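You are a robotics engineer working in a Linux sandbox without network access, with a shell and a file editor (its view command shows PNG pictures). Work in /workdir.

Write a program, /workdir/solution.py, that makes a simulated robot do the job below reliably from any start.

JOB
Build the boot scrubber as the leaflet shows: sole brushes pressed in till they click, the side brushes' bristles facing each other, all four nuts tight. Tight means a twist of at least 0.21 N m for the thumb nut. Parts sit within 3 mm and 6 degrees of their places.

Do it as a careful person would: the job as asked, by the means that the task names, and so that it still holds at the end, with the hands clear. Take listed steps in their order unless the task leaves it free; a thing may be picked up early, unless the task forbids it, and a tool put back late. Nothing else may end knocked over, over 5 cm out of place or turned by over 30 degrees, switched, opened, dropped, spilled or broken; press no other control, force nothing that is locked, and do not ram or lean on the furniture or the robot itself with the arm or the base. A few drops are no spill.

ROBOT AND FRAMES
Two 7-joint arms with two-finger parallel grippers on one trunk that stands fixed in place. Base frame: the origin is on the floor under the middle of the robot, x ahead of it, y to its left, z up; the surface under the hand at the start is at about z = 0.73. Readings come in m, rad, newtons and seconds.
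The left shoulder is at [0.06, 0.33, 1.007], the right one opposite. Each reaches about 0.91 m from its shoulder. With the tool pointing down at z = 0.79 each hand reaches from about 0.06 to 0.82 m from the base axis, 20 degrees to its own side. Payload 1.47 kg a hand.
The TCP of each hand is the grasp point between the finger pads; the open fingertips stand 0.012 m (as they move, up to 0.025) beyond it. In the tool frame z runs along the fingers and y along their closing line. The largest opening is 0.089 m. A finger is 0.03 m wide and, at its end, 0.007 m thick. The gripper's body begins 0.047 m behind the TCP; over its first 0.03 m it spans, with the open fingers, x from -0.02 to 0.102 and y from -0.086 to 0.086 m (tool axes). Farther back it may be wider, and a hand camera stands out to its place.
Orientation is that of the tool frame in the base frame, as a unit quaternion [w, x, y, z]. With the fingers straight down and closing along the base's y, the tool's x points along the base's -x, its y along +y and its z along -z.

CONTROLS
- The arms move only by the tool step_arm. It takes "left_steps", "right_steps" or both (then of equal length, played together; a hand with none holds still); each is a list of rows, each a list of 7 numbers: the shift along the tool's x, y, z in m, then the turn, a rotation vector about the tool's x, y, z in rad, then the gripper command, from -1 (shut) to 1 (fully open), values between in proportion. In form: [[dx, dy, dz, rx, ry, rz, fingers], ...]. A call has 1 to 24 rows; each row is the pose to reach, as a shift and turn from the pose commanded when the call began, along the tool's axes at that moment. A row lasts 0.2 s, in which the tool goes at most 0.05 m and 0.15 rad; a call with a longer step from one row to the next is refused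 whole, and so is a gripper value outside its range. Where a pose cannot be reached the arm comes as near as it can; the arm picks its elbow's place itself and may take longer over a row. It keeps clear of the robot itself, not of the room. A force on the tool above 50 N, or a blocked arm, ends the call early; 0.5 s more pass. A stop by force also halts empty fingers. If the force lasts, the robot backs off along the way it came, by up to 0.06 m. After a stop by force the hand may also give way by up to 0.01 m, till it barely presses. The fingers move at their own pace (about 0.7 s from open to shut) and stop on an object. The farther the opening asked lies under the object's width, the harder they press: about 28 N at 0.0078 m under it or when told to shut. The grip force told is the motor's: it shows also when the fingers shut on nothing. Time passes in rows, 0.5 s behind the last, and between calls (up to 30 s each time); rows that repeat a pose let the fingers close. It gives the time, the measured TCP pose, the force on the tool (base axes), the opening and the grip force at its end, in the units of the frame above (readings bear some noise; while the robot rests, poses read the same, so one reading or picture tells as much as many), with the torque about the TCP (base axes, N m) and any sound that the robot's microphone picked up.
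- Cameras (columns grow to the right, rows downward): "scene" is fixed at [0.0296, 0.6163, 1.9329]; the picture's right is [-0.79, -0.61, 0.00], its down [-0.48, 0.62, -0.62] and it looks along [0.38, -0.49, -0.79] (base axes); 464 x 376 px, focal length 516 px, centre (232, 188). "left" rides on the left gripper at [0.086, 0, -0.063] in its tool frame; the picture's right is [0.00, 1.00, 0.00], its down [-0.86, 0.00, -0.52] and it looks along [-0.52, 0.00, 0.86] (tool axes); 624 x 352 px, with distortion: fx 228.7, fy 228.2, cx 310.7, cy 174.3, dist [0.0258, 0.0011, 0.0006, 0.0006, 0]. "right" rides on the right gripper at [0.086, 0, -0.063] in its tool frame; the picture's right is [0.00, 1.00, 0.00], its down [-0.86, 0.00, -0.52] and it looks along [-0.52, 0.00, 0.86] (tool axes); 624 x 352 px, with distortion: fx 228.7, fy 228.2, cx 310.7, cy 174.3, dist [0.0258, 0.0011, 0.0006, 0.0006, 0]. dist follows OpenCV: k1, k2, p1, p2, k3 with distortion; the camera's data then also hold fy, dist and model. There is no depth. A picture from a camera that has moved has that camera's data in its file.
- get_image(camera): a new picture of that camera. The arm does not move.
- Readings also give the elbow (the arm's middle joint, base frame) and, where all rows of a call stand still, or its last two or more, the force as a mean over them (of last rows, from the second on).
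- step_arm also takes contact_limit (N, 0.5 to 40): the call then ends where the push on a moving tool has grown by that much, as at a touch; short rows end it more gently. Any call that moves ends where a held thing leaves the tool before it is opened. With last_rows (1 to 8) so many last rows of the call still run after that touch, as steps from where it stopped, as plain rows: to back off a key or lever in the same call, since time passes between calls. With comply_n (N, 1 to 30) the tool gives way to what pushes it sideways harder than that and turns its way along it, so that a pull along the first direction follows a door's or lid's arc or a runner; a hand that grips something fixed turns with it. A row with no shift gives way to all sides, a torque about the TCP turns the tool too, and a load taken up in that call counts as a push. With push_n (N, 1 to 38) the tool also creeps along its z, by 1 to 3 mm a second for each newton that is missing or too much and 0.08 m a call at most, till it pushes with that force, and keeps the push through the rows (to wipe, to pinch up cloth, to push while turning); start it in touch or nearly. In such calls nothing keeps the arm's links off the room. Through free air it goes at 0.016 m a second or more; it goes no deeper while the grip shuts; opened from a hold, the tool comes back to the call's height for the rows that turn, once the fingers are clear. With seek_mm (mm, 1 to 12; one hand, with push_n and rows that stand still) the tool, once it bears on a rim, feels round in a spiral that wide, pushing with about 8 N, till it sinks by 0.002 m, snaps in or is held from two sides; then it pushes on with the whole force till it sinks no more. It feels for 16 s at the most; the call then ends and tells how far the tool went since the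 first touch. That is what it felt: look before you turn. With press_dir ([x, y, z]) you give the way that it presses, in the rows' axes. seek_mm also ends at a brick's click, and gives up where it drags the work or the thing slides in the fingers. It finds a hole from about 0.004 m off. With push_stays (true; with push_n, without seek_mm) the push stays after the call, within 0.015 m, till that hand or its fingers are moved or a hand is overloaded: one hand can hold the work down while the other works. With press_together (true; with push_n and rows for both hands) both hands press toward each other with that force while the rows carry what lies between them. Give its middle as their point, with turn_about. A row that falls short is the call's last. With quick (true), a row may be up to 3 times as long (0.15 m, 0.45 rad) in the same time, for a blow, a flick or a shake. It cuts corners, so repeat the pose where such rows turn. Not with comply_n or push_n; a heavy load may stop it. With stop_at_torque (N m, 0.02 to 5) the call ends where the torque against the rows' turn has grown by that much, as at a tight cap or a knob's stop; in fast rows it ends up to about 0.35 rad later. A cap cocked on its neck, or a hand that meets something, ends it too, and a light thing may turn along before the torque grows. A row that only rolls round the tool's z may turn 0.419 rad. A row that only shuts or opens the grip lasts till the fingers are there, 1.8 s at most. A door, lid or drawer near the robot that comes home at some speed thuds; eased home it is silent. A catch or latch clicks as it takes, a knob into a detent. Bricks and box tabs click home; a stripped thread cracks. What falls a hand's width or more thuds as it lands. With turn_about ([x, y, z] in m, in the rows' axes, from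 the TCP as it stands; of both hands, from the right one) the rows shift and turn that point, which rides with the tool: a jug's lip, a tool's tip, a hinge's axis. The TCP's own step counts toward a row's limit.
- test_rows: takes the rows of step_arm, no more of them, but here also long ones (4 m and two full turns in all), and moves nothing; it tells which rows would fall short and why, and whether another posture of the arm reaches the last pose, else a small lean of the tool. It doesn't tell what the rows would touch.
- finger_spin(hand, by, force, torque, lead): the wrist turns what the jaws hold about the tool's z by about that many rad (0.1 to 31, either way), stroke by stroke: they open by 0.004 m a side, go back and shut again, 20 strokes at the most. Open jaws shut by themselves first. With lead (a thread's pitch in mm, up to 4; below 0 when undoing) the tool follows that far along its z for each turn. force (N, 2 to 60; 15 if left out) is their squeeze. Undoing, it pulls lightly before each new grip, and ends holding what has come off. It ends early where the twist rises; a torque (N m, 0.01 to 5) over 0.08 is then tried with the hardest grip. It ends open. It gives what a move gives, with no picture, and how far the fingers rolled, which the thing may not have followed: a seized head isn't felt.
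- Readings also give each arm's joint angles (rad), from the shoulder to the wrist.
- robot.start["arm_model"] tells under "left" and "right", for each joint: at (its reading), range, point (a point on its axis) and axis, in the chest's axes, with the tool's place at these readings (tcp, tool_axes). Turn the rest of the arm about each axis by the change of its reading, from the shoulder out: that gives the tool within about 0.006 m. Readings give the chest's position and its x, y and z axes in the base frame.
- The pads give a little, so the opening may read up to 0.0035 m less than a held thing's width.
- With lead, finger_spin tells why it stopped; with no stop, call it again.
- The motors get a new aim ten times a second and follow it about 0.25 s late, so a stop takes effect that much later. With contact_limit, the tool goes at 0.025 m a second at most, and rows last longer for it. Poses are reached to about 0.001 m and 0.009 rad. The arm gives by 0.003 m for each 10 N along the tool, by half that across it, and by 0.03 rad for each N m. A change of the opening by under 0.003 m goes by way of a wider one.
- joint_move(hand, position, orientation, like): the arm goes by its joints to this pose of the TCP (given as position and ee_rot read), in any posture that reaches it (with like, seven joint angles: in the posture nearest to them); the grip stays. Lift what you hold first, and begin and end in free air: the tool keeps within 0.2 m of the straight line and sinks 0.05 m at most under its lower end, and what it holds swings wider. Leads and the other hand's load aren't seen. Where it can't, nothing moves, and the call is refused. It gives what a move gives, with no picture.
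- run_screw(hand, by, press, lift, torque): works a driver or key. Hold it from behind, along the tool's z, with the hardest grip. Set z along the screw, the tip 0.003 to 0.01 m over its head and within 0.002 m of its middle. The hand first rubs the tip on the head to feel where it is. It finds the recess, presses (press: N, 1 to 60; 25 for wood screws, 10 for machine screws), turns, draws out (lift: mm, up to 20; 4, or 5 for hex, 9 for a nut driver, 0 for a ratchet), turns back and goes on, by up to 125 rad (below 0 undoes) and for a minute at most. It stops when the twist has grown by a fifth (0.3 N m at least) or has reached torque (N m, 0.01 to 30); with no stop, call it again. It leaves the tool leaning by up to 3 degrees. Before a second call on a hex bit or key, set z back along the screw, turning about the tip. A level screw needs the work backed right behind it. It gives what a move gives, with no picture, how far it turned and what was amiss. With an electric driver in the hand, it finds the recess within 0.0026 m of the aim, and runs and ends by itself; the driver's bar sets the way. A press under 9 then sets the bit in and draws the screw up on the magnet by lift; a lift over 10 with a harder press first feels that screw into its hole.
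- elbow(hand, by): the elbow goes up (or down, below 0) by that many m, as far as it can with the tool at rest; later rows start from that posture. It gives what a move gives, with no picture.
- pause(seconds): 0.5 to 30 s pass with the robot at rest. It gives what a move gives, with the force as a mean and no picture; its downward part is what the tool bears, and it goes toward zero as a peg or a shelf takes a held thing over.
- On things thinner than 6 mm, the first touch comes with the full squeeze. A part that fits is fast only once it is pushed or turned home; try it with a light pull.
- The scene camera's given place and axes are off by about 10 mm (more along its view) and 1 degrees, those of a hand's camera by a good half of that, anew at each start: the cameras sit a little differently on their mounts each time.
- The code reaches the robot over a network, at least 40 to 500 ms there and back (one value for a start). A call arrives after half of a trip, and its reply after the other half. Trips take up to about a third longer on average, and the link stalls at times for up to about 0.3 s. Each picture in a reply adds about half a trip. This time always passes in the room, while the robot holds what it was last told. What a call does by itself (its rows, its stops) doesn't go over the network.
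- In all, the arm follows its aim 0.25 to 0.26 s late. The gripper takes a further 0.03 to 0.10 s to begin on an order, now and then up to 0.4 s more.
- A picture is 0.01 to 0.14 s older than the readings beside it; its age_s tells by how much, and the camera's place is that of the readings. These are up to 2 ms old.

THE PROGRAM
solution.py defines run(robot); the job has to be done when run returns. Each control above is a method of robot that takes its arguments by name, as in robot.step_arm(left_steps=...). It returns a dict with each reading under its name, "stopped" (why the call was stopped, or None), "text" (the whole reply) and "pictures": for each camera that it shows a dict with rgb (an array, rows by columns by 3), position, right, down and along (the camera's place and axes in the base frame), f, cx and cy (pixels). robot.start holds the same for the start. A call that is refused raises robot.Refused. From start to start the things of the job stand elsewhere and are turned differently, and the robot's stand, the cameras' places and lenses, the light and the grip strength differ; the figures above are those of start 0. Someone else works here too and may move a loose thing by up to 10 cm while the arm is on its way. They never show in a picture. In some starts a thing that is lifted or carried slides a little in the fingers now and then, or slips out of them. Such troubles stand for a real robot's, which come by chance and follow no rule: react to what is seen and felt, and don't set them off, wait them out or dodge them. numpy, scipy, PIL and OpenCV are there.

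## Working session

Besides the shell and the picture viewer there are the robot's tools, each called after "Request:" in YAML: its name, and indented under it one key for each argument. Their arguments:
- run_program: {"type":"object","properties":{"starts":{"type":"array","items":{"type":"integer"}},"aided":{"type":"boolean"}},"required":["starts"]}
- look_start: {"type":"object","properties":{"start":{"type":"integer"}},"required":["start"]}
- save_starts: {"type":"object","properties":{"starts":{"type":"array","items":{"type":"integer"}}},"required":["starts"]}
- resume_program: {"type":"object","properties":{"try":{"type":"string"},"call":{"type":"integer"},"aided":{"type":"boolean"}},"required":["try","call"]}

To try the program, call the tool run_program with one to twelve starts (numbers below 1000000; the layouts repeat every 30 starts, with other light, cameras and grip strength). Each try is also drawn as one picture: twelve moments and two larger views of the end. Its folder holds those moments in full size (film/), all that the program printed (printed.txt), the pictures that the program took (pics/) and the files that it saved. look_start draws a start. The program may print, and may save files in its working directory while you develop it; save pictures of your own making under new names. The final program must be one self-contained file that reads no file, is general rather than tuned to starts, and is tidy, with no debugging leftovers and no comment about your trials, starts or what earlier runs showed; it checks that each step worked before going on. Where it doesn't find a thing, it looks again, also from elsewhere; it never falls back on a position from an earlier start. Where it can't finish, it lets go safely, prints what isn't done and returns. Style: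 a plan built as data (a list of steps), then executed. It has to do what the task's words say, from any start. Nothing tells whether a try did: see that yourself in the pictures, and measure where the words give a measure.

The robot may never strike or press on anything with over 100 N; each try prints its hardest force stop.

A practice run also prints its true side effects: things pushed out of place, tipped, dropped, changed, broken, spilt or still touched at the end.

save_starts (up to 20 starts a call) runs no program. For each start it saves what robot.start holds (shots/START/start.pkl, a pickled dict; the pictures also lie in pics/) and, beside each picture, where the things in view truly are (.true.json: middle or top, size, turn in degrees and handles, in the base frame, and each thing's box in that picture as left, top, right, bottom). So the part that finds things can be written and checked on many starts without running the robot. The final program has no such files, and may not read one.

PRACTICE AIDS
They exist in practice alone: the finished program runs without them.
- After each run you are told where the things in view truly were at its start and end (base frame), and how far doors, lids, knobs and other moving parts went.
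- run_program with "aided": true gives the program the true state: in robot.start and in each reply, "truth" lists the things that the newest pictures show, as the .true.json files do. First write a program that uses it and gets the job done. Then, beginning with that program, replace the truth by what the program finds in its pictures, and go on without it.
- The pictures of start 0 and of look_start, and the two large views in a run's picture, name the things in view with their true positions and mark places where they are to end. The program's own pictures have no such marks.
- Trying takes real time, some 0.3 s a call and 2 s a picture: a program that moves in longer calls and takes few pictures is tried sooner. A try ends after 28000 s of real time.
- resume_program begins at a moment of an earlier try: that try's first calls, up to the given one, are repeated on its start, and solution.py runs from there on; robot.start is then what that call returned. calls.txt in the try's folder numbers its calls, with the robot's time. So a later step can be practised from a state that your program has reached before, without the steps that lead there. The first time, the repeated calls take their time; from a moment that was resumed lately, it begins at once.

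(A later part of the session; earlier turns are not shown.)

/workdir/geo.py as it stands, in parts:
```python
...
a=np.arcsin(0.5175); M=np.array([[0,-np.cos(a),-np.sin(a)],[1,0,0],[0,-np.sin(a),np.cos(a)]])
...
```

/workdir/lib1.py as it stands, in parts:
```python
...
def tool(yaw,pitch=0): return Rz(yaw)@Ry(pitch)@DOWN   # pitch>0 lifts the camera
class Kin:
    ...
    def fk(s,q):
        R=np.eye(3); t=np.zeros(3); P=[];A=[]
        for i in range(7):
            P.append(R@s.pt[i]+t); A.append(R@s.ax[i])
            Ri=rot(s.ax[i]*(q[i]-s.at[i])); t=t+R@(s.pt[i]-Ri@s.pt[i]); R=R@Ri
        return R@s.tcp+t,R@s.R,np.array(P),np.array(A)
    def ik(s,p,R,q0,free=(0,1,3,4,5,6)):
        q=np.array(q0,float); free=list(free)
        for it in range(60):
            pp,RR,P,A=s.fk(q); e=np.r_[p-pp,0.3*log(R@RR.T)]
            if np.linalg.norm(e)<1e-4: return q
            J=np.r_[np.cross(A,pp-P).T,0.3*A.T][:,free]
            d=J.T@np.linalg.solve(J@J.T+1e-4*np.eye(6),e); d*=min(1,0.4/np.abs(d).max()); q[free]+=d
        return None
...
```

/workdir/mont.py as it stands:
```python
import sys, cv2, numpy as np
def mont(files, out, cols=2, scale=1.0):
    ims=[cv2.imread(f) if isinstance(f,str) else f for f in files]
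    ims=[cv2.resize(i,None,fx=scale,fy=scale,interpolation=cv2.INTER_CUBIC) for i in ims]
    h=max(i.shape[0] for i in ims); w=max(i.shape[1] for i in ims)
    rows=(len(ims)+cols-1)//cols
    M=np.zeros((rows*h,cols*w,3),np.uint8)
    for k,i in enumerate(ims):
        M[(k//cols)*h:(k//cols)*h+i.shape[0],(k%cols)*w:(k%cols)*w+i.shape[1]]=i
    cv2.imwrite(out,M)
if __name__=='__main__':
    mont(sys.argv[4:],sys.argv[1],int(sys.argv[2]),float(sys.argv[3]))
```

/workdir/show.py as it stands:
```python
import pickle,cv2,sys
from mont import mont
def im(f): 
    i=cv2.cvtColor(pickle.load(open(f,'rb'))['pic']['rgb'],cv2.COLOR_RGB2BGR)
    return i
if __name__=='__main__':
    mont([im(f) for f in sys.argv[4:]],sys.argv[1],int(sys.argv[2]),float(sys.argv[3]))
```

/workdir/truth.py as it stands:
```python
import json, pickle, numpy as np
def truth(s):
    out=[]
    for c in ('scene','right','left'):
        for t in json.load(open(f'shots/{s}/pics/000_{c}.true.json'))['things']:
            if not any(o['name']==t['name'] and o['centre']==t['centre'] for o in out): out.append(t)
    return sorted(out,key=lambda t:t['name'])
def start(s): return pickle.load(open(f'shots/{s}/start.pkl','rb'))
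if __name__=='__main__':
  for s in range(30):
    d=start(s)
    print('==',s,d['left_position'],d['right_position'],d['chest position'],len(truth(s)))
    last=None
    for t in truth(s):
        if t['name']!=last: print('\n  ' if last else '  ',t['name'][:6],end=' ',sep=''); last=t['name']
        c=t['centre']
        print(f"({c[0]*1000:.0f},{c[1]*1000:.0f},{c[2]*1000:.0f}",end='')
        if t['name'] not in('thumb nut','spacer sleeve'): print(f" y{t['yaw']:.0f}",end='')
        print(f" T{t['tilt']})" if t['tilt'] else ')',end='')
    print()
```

View /workdir/v/a.png

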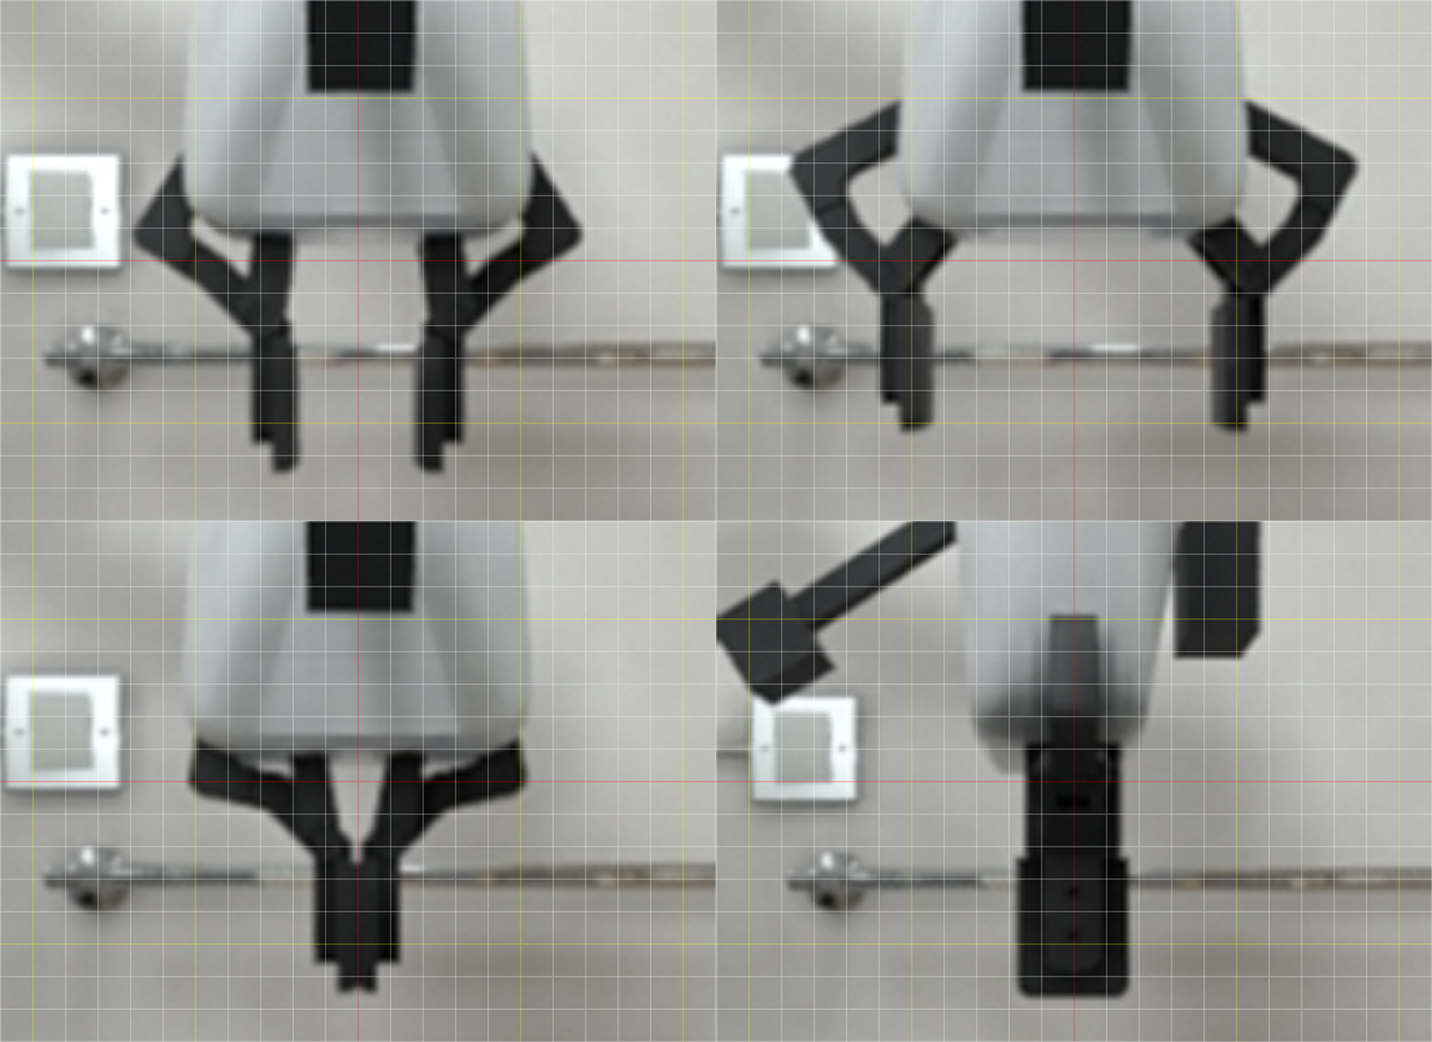

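```bash
cd /workdir; python show.py v/a.png 3 1 runs/004_start0/leafa0.pkl runs/004_start0/leafa3.pkl runs/004_start0/leafb0.pkl runs/005_start0/calR0.pkl runs/005_start0/calR5.pkl runs/005_start0/calL0.pkl runs/005_start0/calR8.pkl runs/005_start0/calR10.pkl runs/005_start0/calL4.pkl; python mont.py v/b.png 2 2 shots/0/pics/000_scene.png shots/21/pics/000_scene.png
```

```text
(no output)
```

View /workdir/v/a.png

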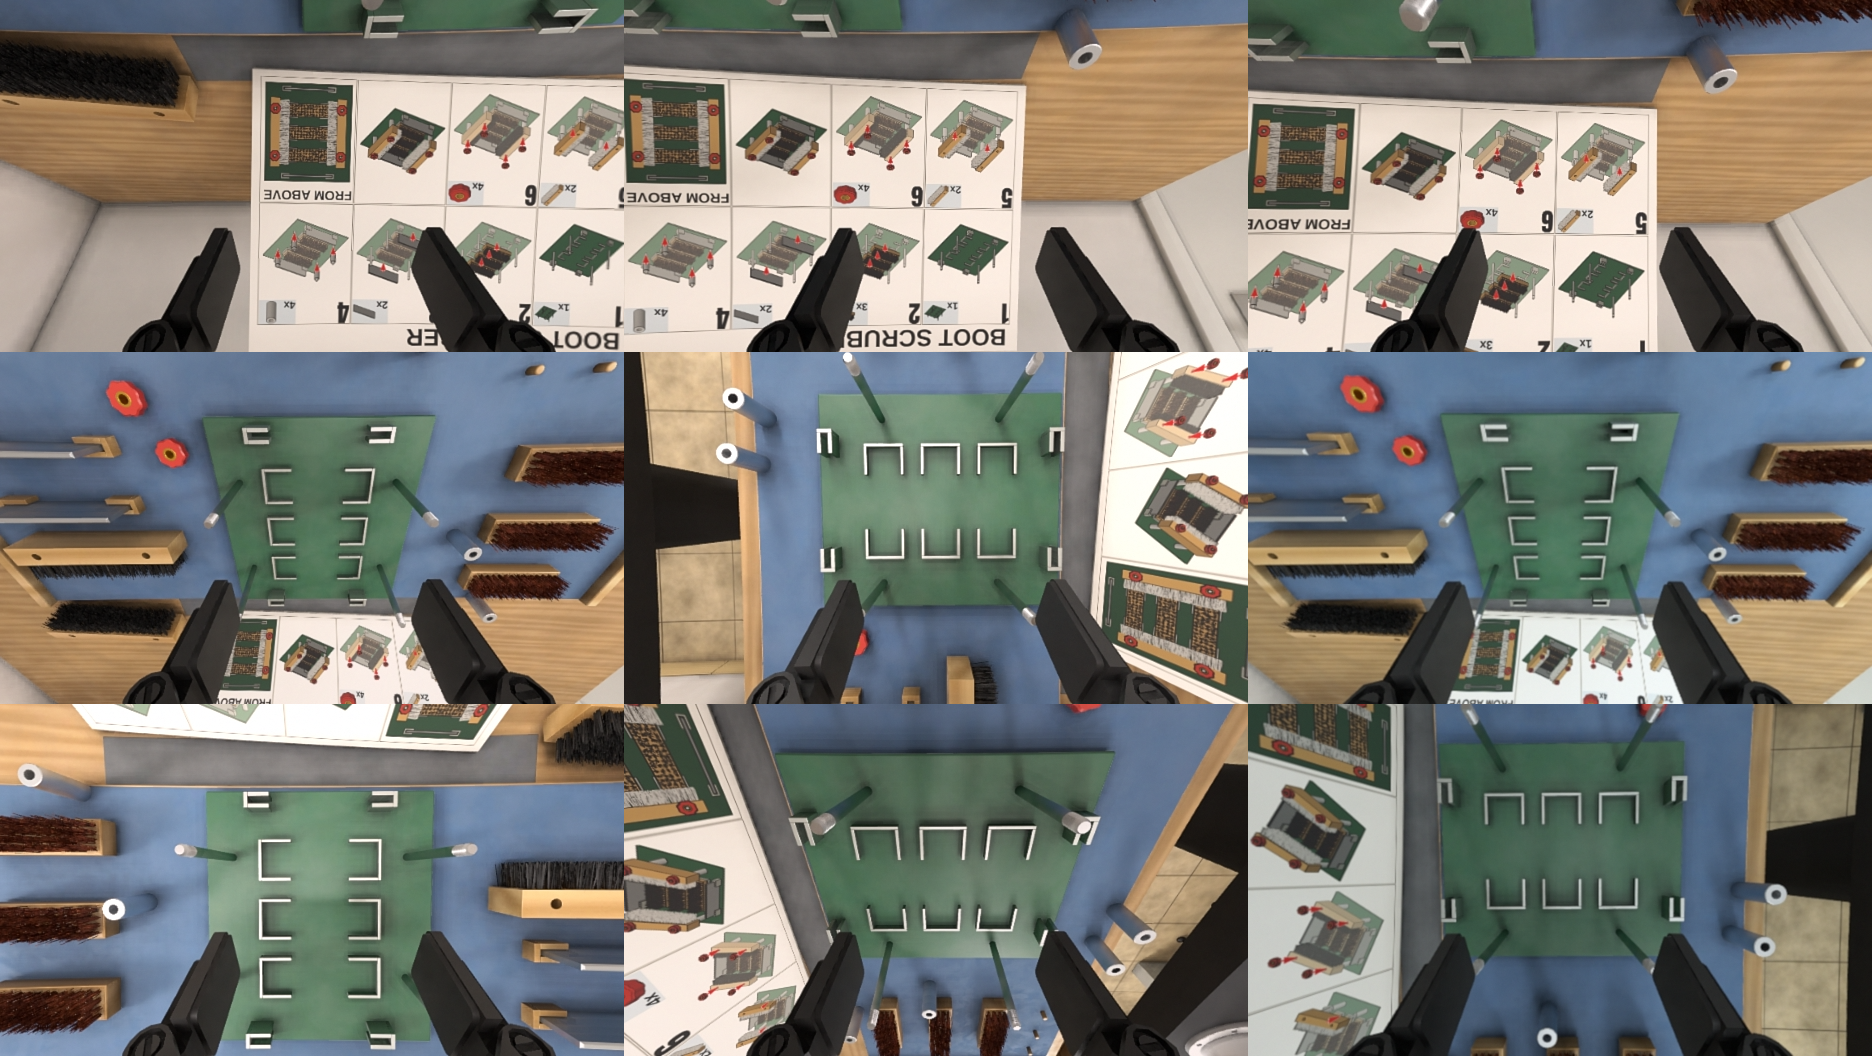

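View /workdir/v/b.png

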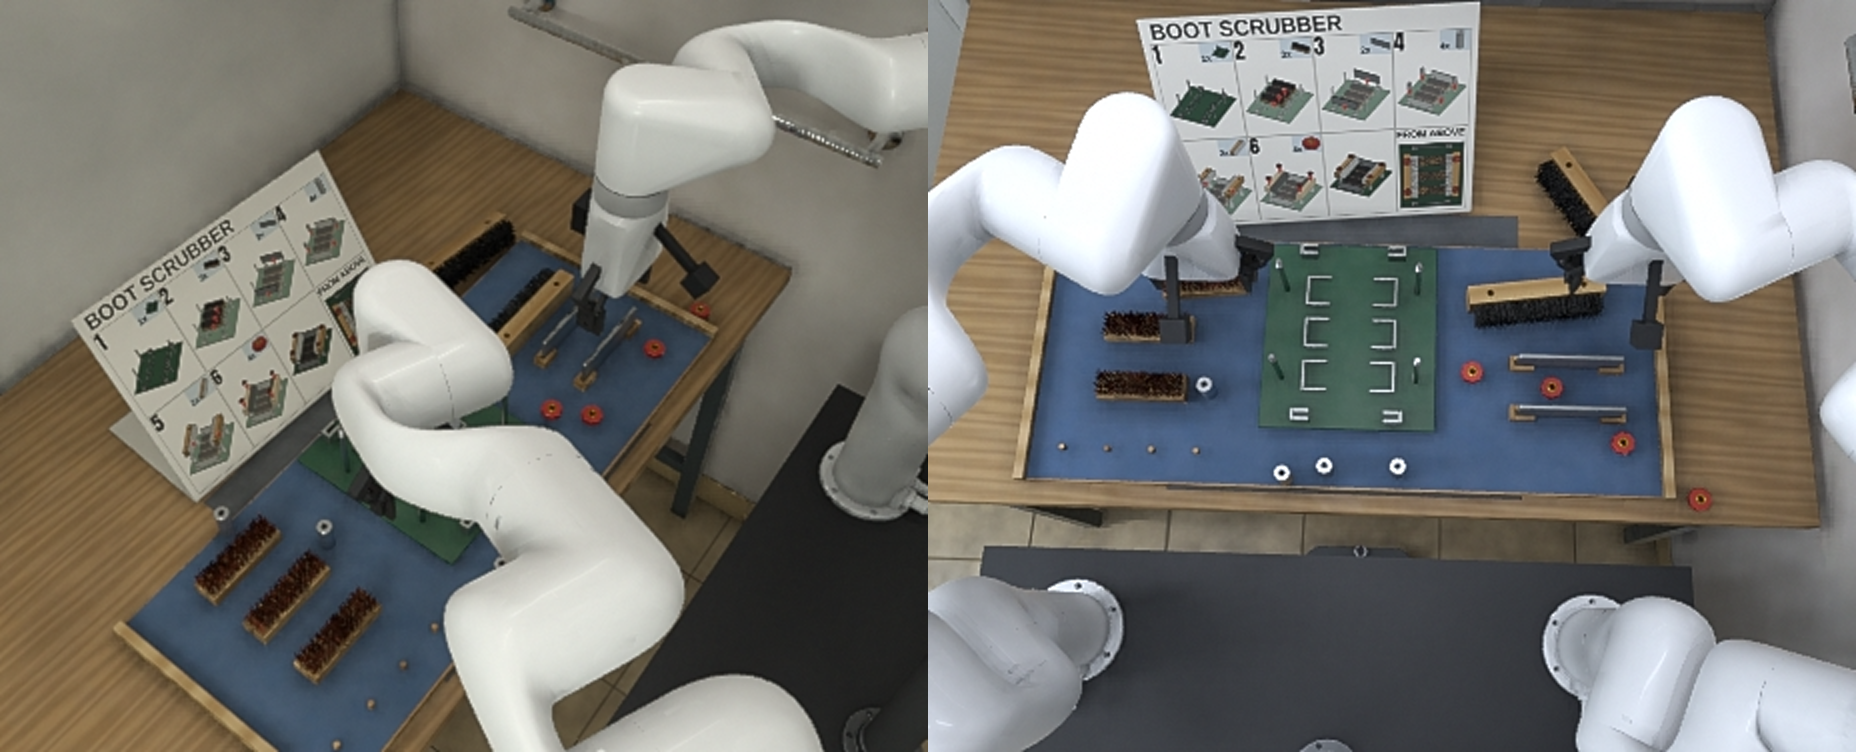

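```bash
cd /workdir; cat > t_leaf.py <<'E'
from geo import *
from truth import *
xr,xl,br,bl=pickle.load(open('cal0.pkl','rb'))
def ray(c,u,v):
    d=np.array(c['along'])+np.array(c['right'])*(u-c['cx'])/c['f']+np.array(c['down'])*(v-c['cy'])/c['f']; return np.array(c['position']),d
def hit(c,u,v,ax,val):
    p,d=ray(c,u,v); return p+d*(val-p[ax])/d[ax]
c=start(0)['pictures']['scene']
bl_=hit(c,195/2,503/2,2,.732); print('0 bottom left',bl_)
print('top left',hit(c,73/2,320/2,1,bl_[1]), 'top right',hit(c,319/2,75,1,bl_[1]-.40))
for z in (.85,.9,.95): print(z,hit(c,73/2,320/2,2,z),hit(c,319/2,75,2,z))
c=start(21)['pictures']['scene']
br_=hit(c,(1472-928)/2,105,2,.732); print('21 bottom right',br_)
for z in (.85,.9,.95): print(z,hit(c,(1137-928)/2,10,2,z),hit(c,(1479-928)/2,1.5,2,z))
print('wall',hit(c,(1815-928)/2,262,2,.73),hit(c,(1770-928)/2,10,2,.73))
c=start(0)['pictures']['scene']; print('wall0',hit(c,790/2,267/2,2,.73),hit(c,400/2,90/2,2,.73))
for y in (-.62,-.66,-.7): print(hit(c,880/2,163/2,1,y),hit(c,512/2,12/2,1,y))
# leaflet bottom edge in all starts: white mask in the hand pictures, on the table plane
import cv2
from mont import mont
ims=[]
for s in range(30):
    B=[t for t in truth(s) if t['name'].startswith('boot')][0]['centre']; c=start(s)['pictures']['scene']
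    xs=np.arange(.45,-.35,-.004); ys=np.arange(.6,-.85,-.004)
    P=np.stack(np.broadcast_arrays(xs[:,None]+B[0],ys[None]+B[1],.73),-1); Q=(P-c['position'])@np.c_[c['right'],c['down'],c['along']]
    im=cv2.remap(c['rgb'][...,::-1].copy(),(Q[...,0]/Q[...,2]*c['f']+c['cx']).astype('f4'),(Q[...,1]/Q[...,2]*c['f']+c['cy']).astype('f4'),1)
    for x in (.17,.2): cv2.line(im,(0,int((.45-x)/.004)),(400,int((.45-x)/.004)),(0,0,255))
    for y in (.25,-.25,-.62): cv2.line(im,(int((.6-y)/.004),0),(int((.6-y)/.004),300),(0,0,255))
    ims.append(im)
mont(ims,'v/a.png',5,1)
E
python t_leaf.py
```

```text
0 bottom left [0.7604 0.2648 0.732 ]
top left [0.8814 0.2648 1.0211] top right [ 0.8593 -0.1352  1.0238]
0.85 [1.0413 0.1988 0.85  ] [ 1.0178 -0.2788  0.85  ]
0.9 [0.9946 0.2181 0.9   ] [ 0.9722 -0.2375  0.9   ]
0.95 [0.9479 0.2374 0.95  ] [ 0.9266 -0.1962  0.95  ]
21 bottom right [ 0.6454 -0.1772  0.732 ]
0.85 [0.8584 0.3025 0.85  ] [ 0.9039 -0.1727  0.85  ]
0.9 [0.8194 0.2828 0.9   ] [ 0.8627 -0.168   0.9   ]
0.95 [0.7805 0.2632 0.95  ] [ 0.8214 -0.1633  0.95  ]
wall [ 0.2103 -0.6347  0.73  ] [ 0.9885 -0.6387  0.73  ]
wall0 [ 0.3287 -0.6296  0.73  ] [ 1.1248 -0.6004  0.73  ]
[ 0.2573 -0.62    0.9887] [ 0.8881 -0.62    0.9772]
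[ 0.2647 -0.66    0.9582] [ 0.9159 -0.66    0.9463]
[ 0.272  -0.7     0.9276] [ 0.9437 -0.7     0.9153]Traceback (most recent call last):
  File "/workdir/t_leaf.py", line 23, in <module>
    B=[t for t in truth(s) if t['name'].startswith('boot')][0]['centre']; c=start(s)['pictures']['scene']
      ~~~~~~~~~~~~~~~~~~~~~~~~~~~~~~~~~~~~~~~~~~~~~~~~~~~~~^^^
IndexError: list index out of range
```

View /workdir/v/a.png

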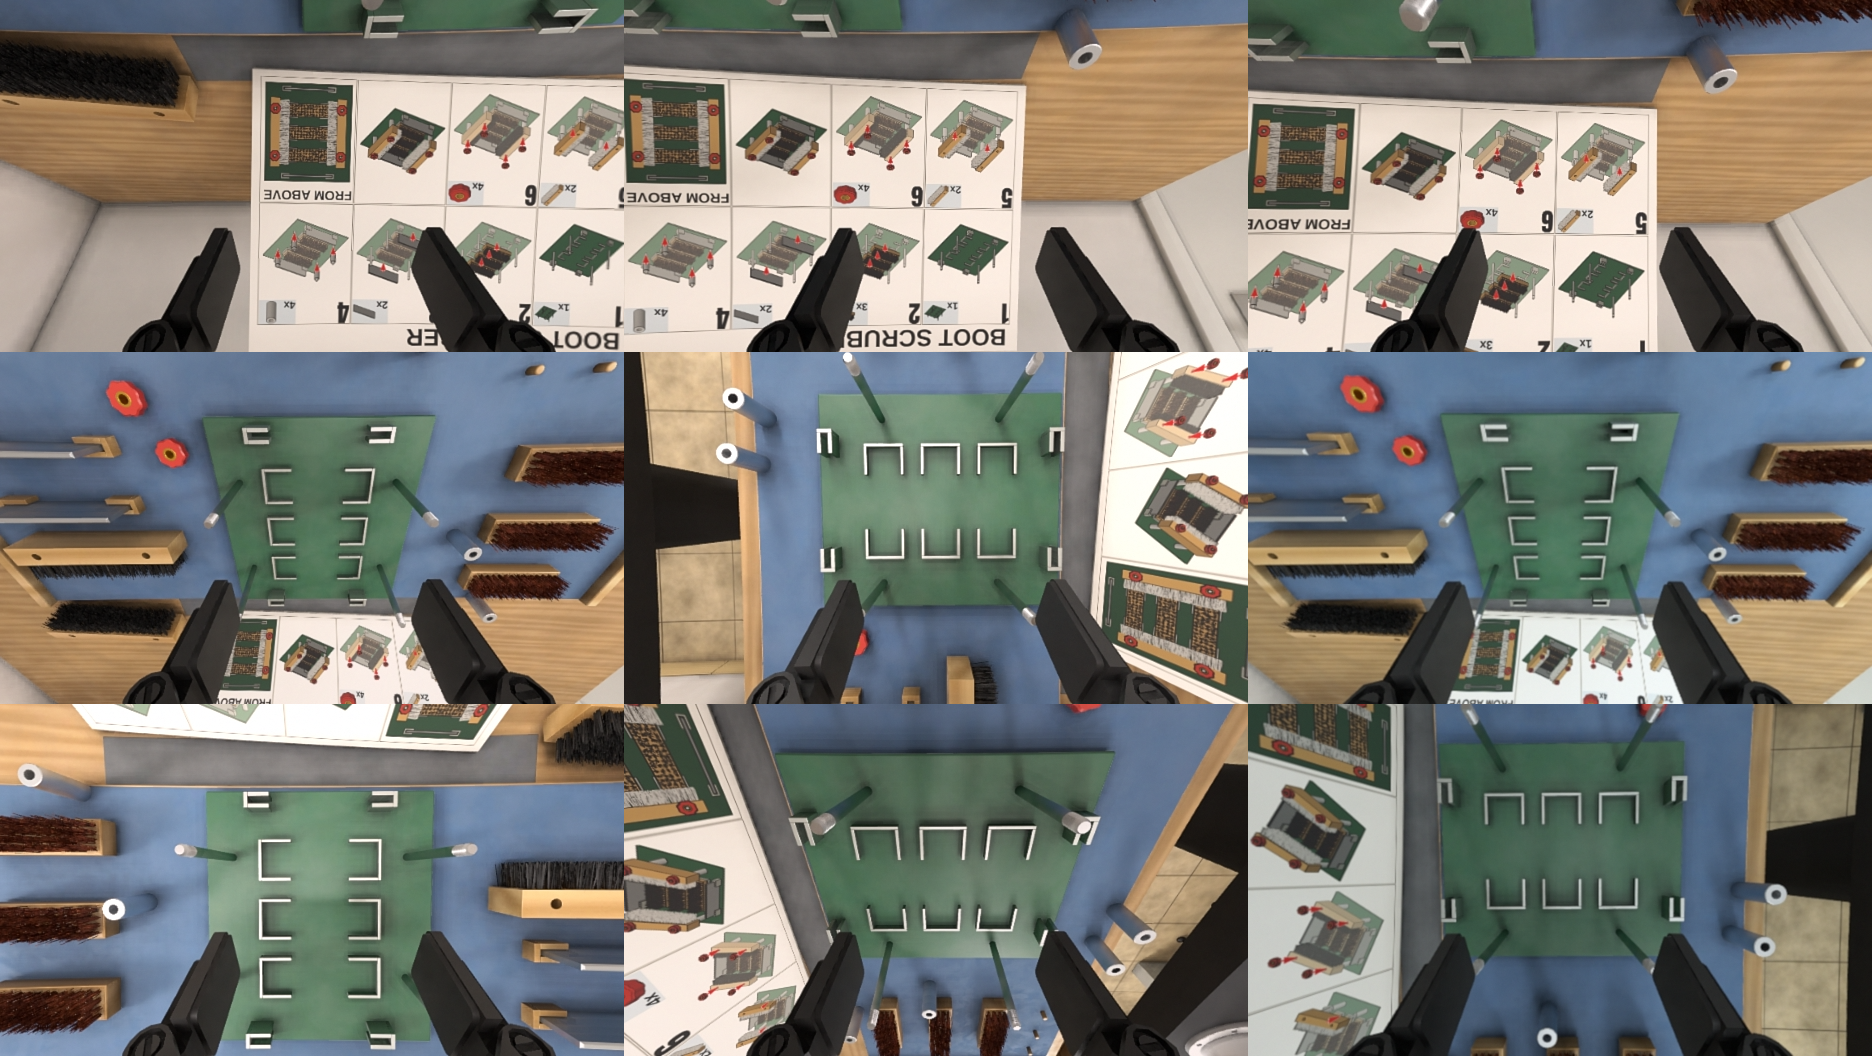

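```bash
cd /workdir; cat >> truth.py <<'E'
def base(s):
    T=truth(s); b=[t for t in T if t['name'].startswith('boot')]
    if b: return np.array([*b[0]['centre'][:2],0])
    c=min([t['centre'] for t in T if t['name']=='mud bar']); return np.array([c[0]+.105,c[1]+.3,0])
E
sed -i "s/B=\[t for t in truth(s) if t\['name'\].startswith('boot')\]\[0\]\['centre'\];/B=base(s);/" t_leaf.py; python t_leaf.py >/dev/null; python -c "
from truth import *
print([(s,base(s)[:2].round(3).tolist(),len(truth(s))) for s in range(30)])"
```

```text
[(0, [0.565, -0.005], 16), (1, [0.515, 0.045], 16), (2, [0.465, -0.155], 16), (3, [0.565, 0.045], 16), (4, [0.465, -0.055], 16), (5, [0.465, -0.105], 16), (6, [0.465, -0.105], 16), (7, [0.565, 0.045], 16), (8, [0.565, -0.155], 16), (9, [0.565, -0.155], 16), (10, [0.465, 0.045], 16), (11, [0.465, -0.055], 16), (12, [0.565, -0.055], 16), (13, [0.465, -0.005], 16), (14, [0.465, -0.055], 16), (15, [0.515, -0.055], 16), (16, [0.565, 0.045], 16), (17, [0.515, -0.005], 16), (18, [0.515, -0.105], 16), (19, [0.515, -0.105], 16), (20, [0.565, 0.045], 16), (21, [0.465, -0.005], 16), (22, [0.515, 0.095], 16), (23, [0.515, -0.005], 16), (24, [0.515, -0.005], 16), (25, [0.615, -0.005], 16), (26, [0.515, -0.055], 16), (27, [0.465, 0.045], 16), (28, [0.515, -0.055], 16), (29, [0.515, -0.005], 16)]
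```

View /workdir/v/a.png

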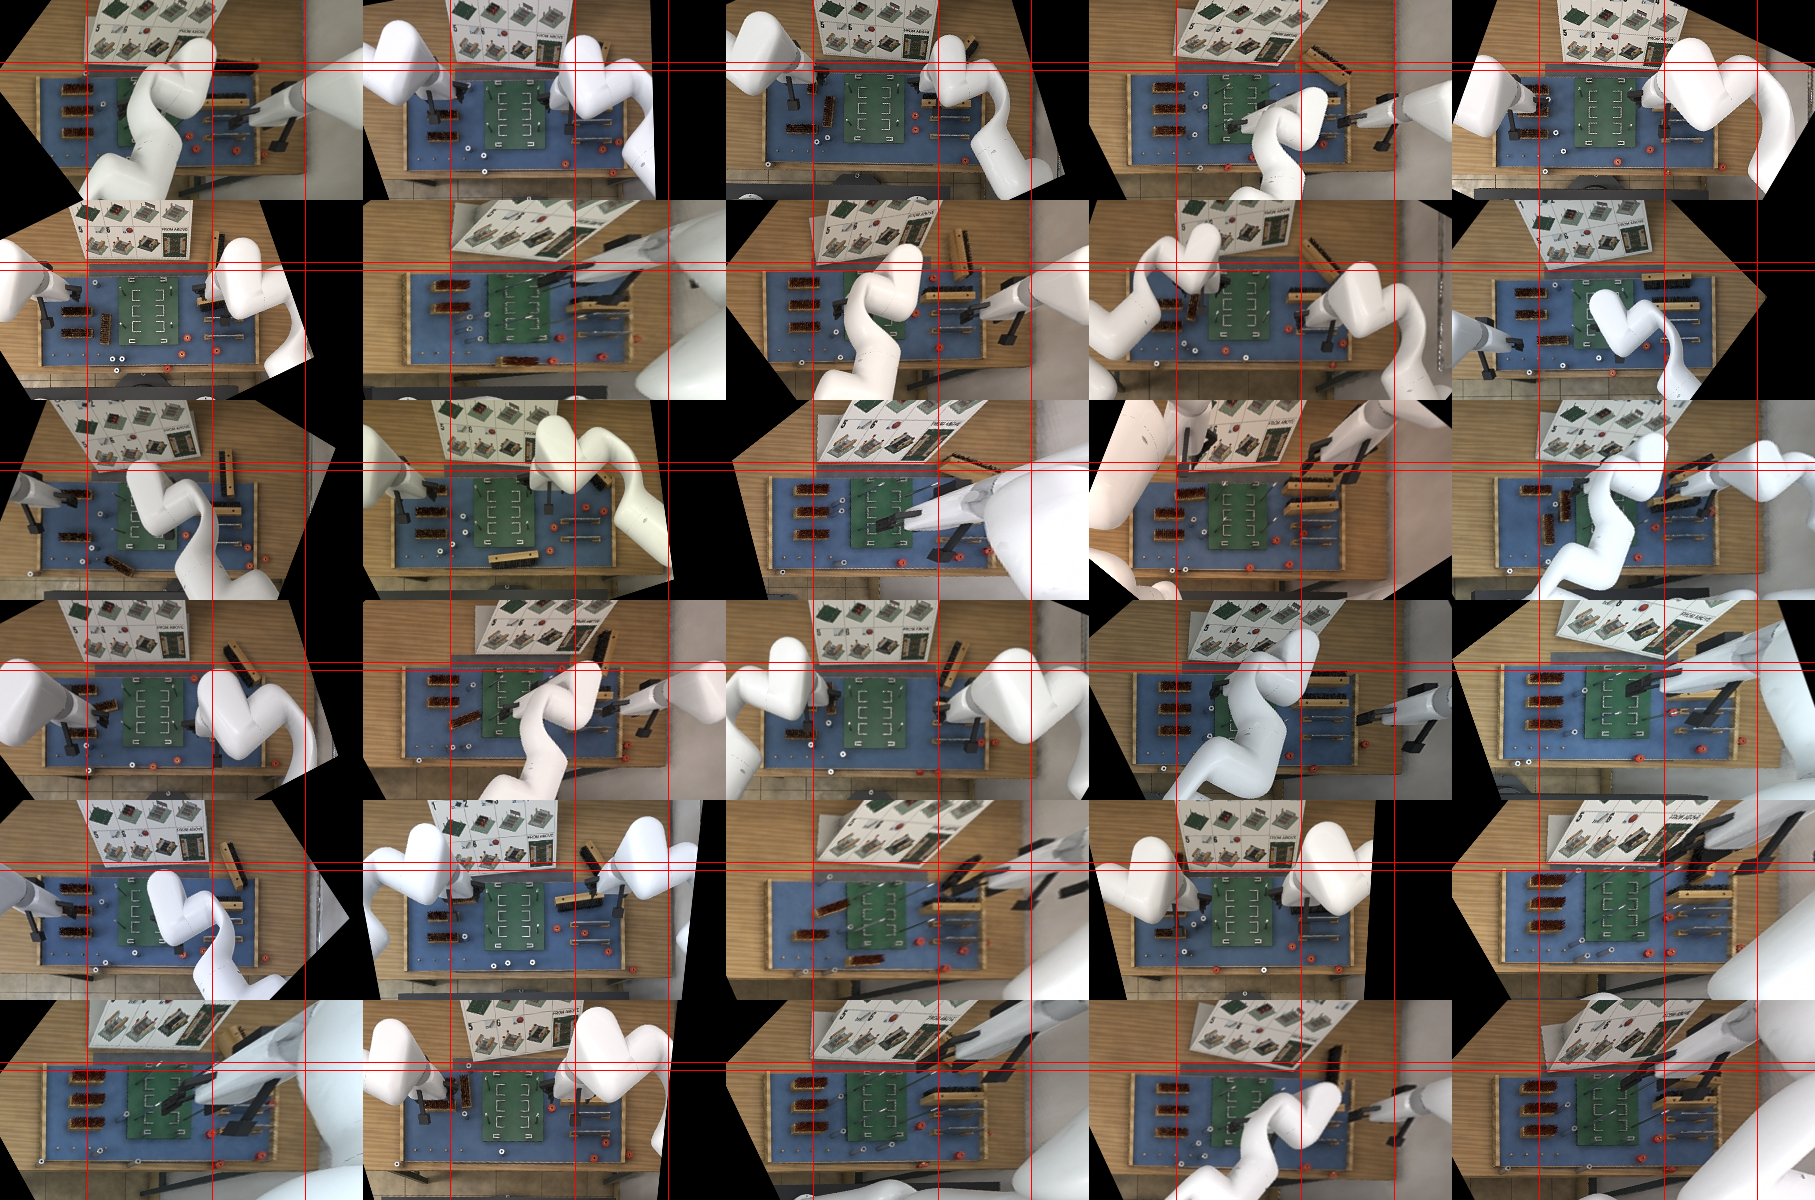

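```bash
cd /workdir; A=runs/007_start28; B=runs/007_start19; python show.py v/a.png 3 1 $A/sole-0.085_0.pkl $A/sole-0.085_2.pkl $A/sole0.085_2.pkl $A/bar-0.105_0.pkl $A/bar-0.105_2.pkl $A/bar-0.035_4.pkl $B/sl0_0.pkl $B/sl0_2.pkl $B/sl1_1.pkl $B/nut0_0.pkl $B/nut0_2.pkl $B/nut1_4.pkl
```

```text
(no output)
```

View /workdir/v/a.png

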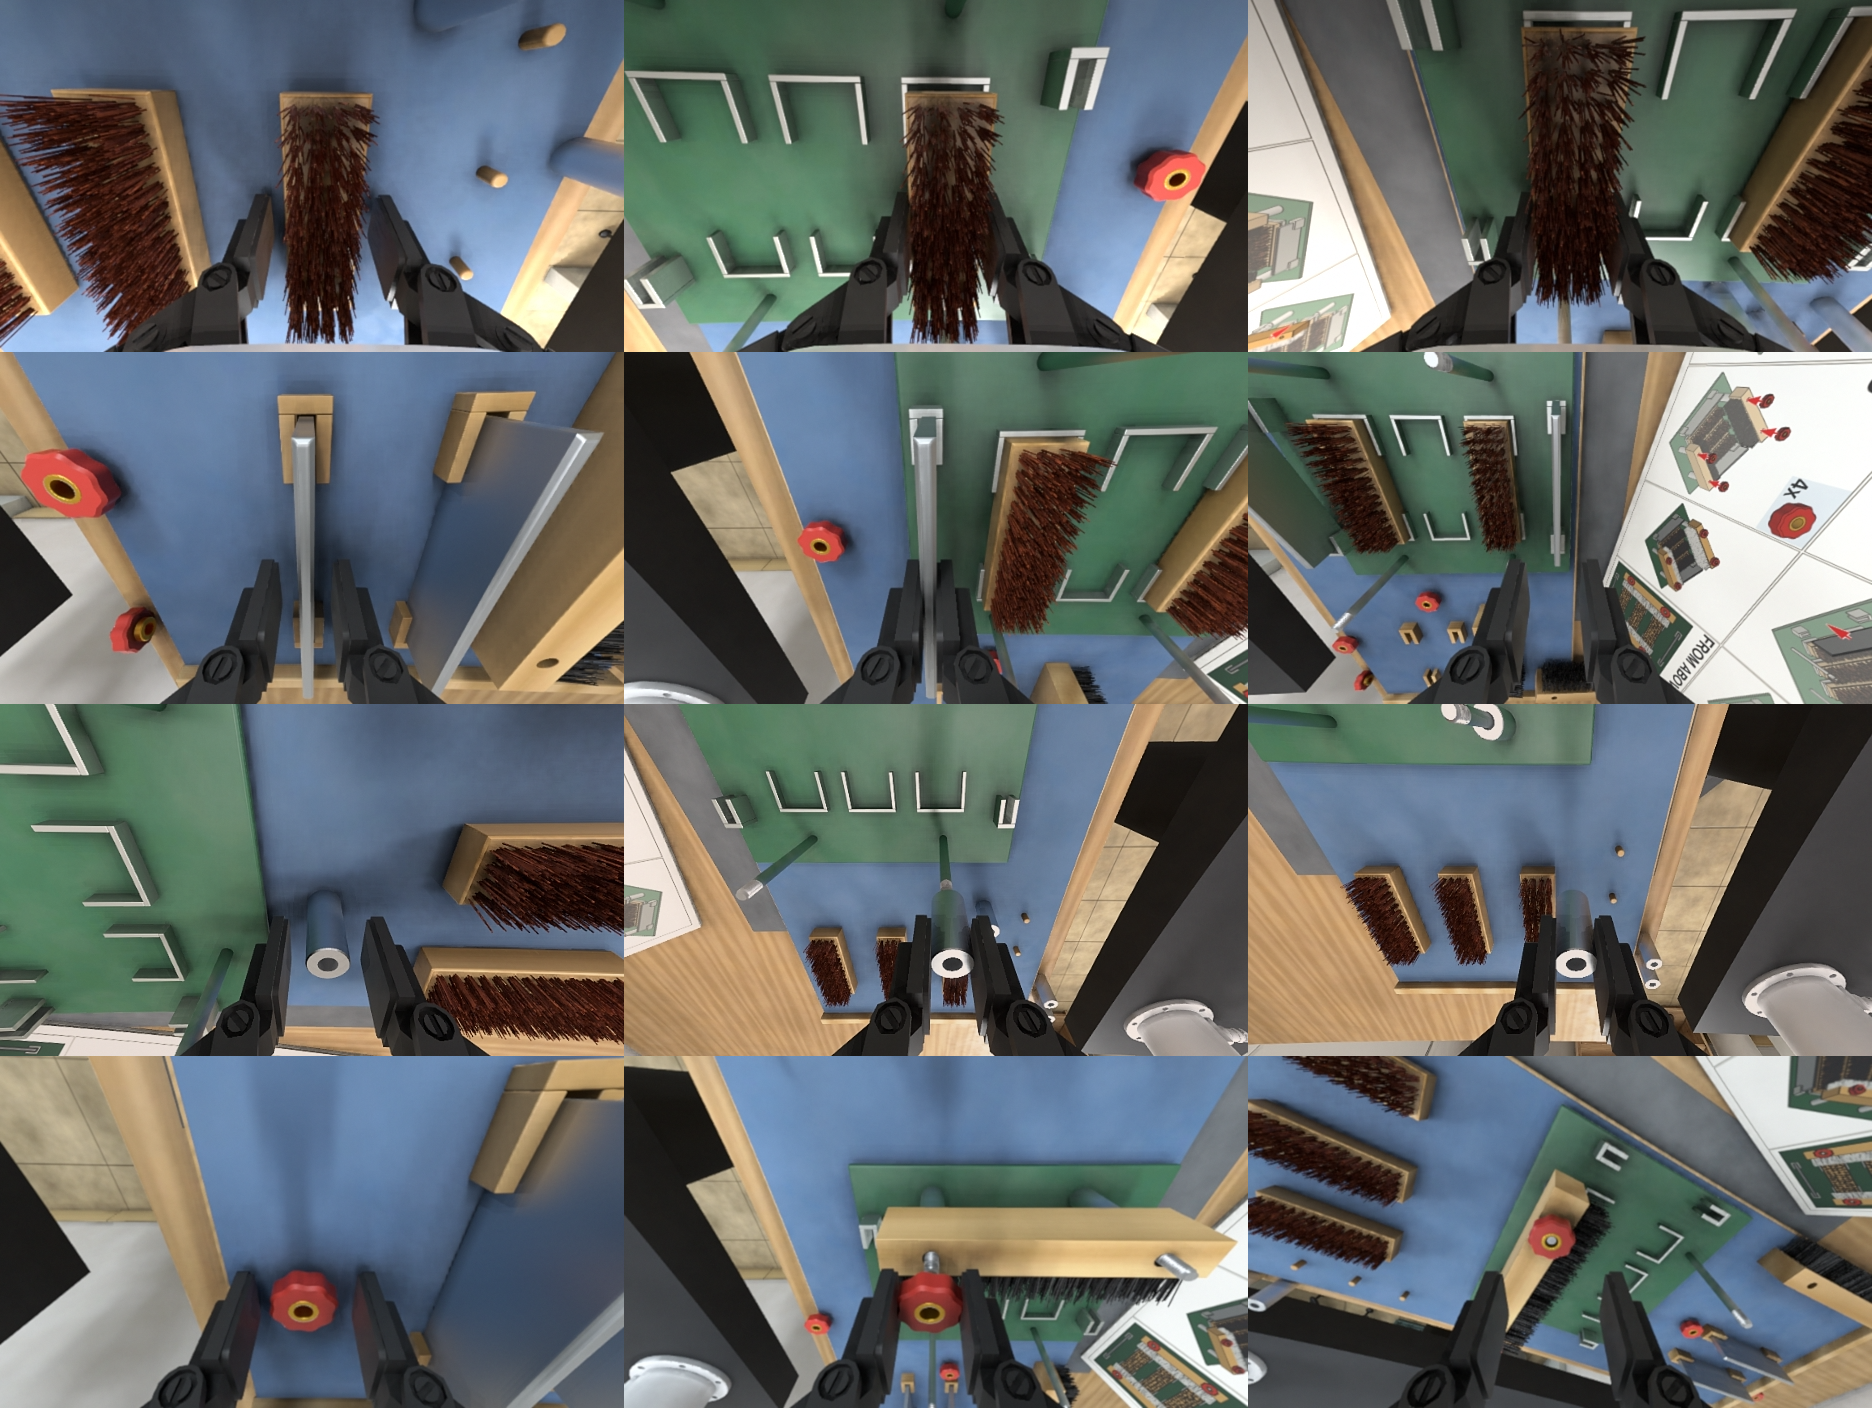

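```bash
cd /workdir; df -h . | tail -1; du -sh runs; ls runs/007_start19/pics | head -20; head -20 runs/007_start19/calls.txt | cut -c1-200; python - <<'E'
import pickle,cv2,numpy as np,glob
d=pickle.load(open('runs/007_start19/sl0_0.pkl','rb'))
for f in sorted(glob.glob('runs/007_start19/pics/*left.png'))[:3]:
    print(f,np.abs(cv2.imread(f)[...,::-1].astype(int)-d['pic']['rgb']).max())
from lib1 import *
from truth import start
k=Kin(start(0),'left')
for q4 in (0.2,0.3,0.4,0.5,0.6,0.7,0.8,0.9,1.0,2.6,2.8,3.0):
    p,R,P,A=k.fk([0,0,0,q4,0,1,0]); print(q4,np.linalg.norm(P[4]-P[0]))
for z in (.77,.88,1.0):
  for r in (.18,.2,.215,.25,.6,.68,.7,.715):
    q=k.ik(np.array([.06+r,.33,z]),tool(1.5),[0,.2,0,1.9,0,1,0]); print(z,r,q)
E
```

```text
/dev/vda        252G  1.7G   80G   3% /
198M	runs
000_left.json
000_left.png
000_right.json
000_right.png
000_scene.json
000_scene.png
007_left.json
007_left.png
010_left.json
010_left.png
014_left.json
014_left.png
018_left.json
018_left.png
026_left.json
026_left.png
030_left.json
030_left.png
033_left.json
033_left.png
1 2.3 s joint_move
2 3.7 s joint_move
3 5.0 s step_arm
4 6.3 s step_arm
5 8.0 s step_arm
6 8.2 s get_image
7 9.6 s step_arm
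8 11.2 s step_arm
9 11.4 s get_image
10 14.4 s joint_move
11 15.7 s step_arm
12 15.9 s get_image
13 17.7 s step_arm
14 19.2 s step_arm
15 19.4 s get_image
16 20.6 s step_arm
17 21.5 s step_arm
18 22.9 s joint_move
19 24.3 s step_arm
20 25.6 s step_arm
runs/007_start19/pics/000_left.png 238
runs/007_start19/pics/007_left.png 0
runs/007_start19/pics/010_left.png 251
0.2 0.6456272178322469
0.3 0.6480369040088796
0.4 0.6488378985013667
0.5 0.648028158251266
0.6 0.645609748625528
0.7 0.6415888393933998
0.8 0.6359756927732501
0.9 0.6287846437721628
1.0 0.6200340732084871
2.6 0.2980667787373878
2.8 0.2402561938444382
3.0 0.18096911252658232
0.77 0.18 [-0.0001 -0.6639  0.      3.2635  0.      0.5419 -1.6415]
0.77 0.2 [-0.0001 -0.519   0.      3.1928  0.      0.4676 -1.6415]
0.77 0.215 [ 0.0001 -0.4333  0.      3.1412 -0.      0.4337 -1.6413]
0.77 0.25 [-0.0001 -0.2753  0.      3.0231 -0.      0.3937 -1.6415]
0.77 0.6 [-0.0001  0.681   0.      1.6669 -0.0001  0.7936 -1.6414]
0.77 0.68 [-0.0001  0.9693  0.      1.1512 -0.      1.021  -1.6415]
0.77 0.7 [-0.0001  1.0749  0.      0.9586 -0.      1.1079 -1.6415]
0.77 0.715 [-0.0001  1.1876  0.      0.7519 -0.      1.2019 -1.6416]
0.88 0.18 [-0.0001 -1.1354  0.      3.0758  0.      1.201  -1.6415]
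0.88 0.2 [-0.0001 -0.9948  0.      3.0294  0.      1.1069 -1.6415]
0.88 0.215 [-0.0001 -0.8988  0.      2.9922  0.      1.0481 -1.6415]
0.88 0.25 [-0.0001 -0.7018  0.      2.8989  0.      0.9444 -1.6415]
0.88 0.6 [-0.      0.5155  0.      1.5945 -0.0001  1.0315 -1.6414]
0.88 0.68 [-0.0001  0.8475  0.      1.0454 -0.      1.2486 -1.6415]
0.88 0.7 [-0.0001  0.9806  0.      0.812  -0.      1.3489 -1.6416]
0.88 0.715 None
1.0 0.18 [-0.0001 -1.1219  0.      2.7283  0.      1.5351 -1.6415]
1.0 0.2 [-0.0001 -1.0318  0.      2.6987  0.      1.4745 -1.6415]
1.0 0.215 [-0.0001 -0.9654  0.      2.6738  0.      1.4331 -1.6415]
1.0 0.25 [-0.0001 -0.8154  0.      2.607   0.      1.3499 -1.6415]
1.0 0.6 [-0.      0.4413  0.      1.3602 -0.0001  1.34   -1.6414]
1.0 0.68 None
1.0 0.7 None
1.0 0.715 None
```

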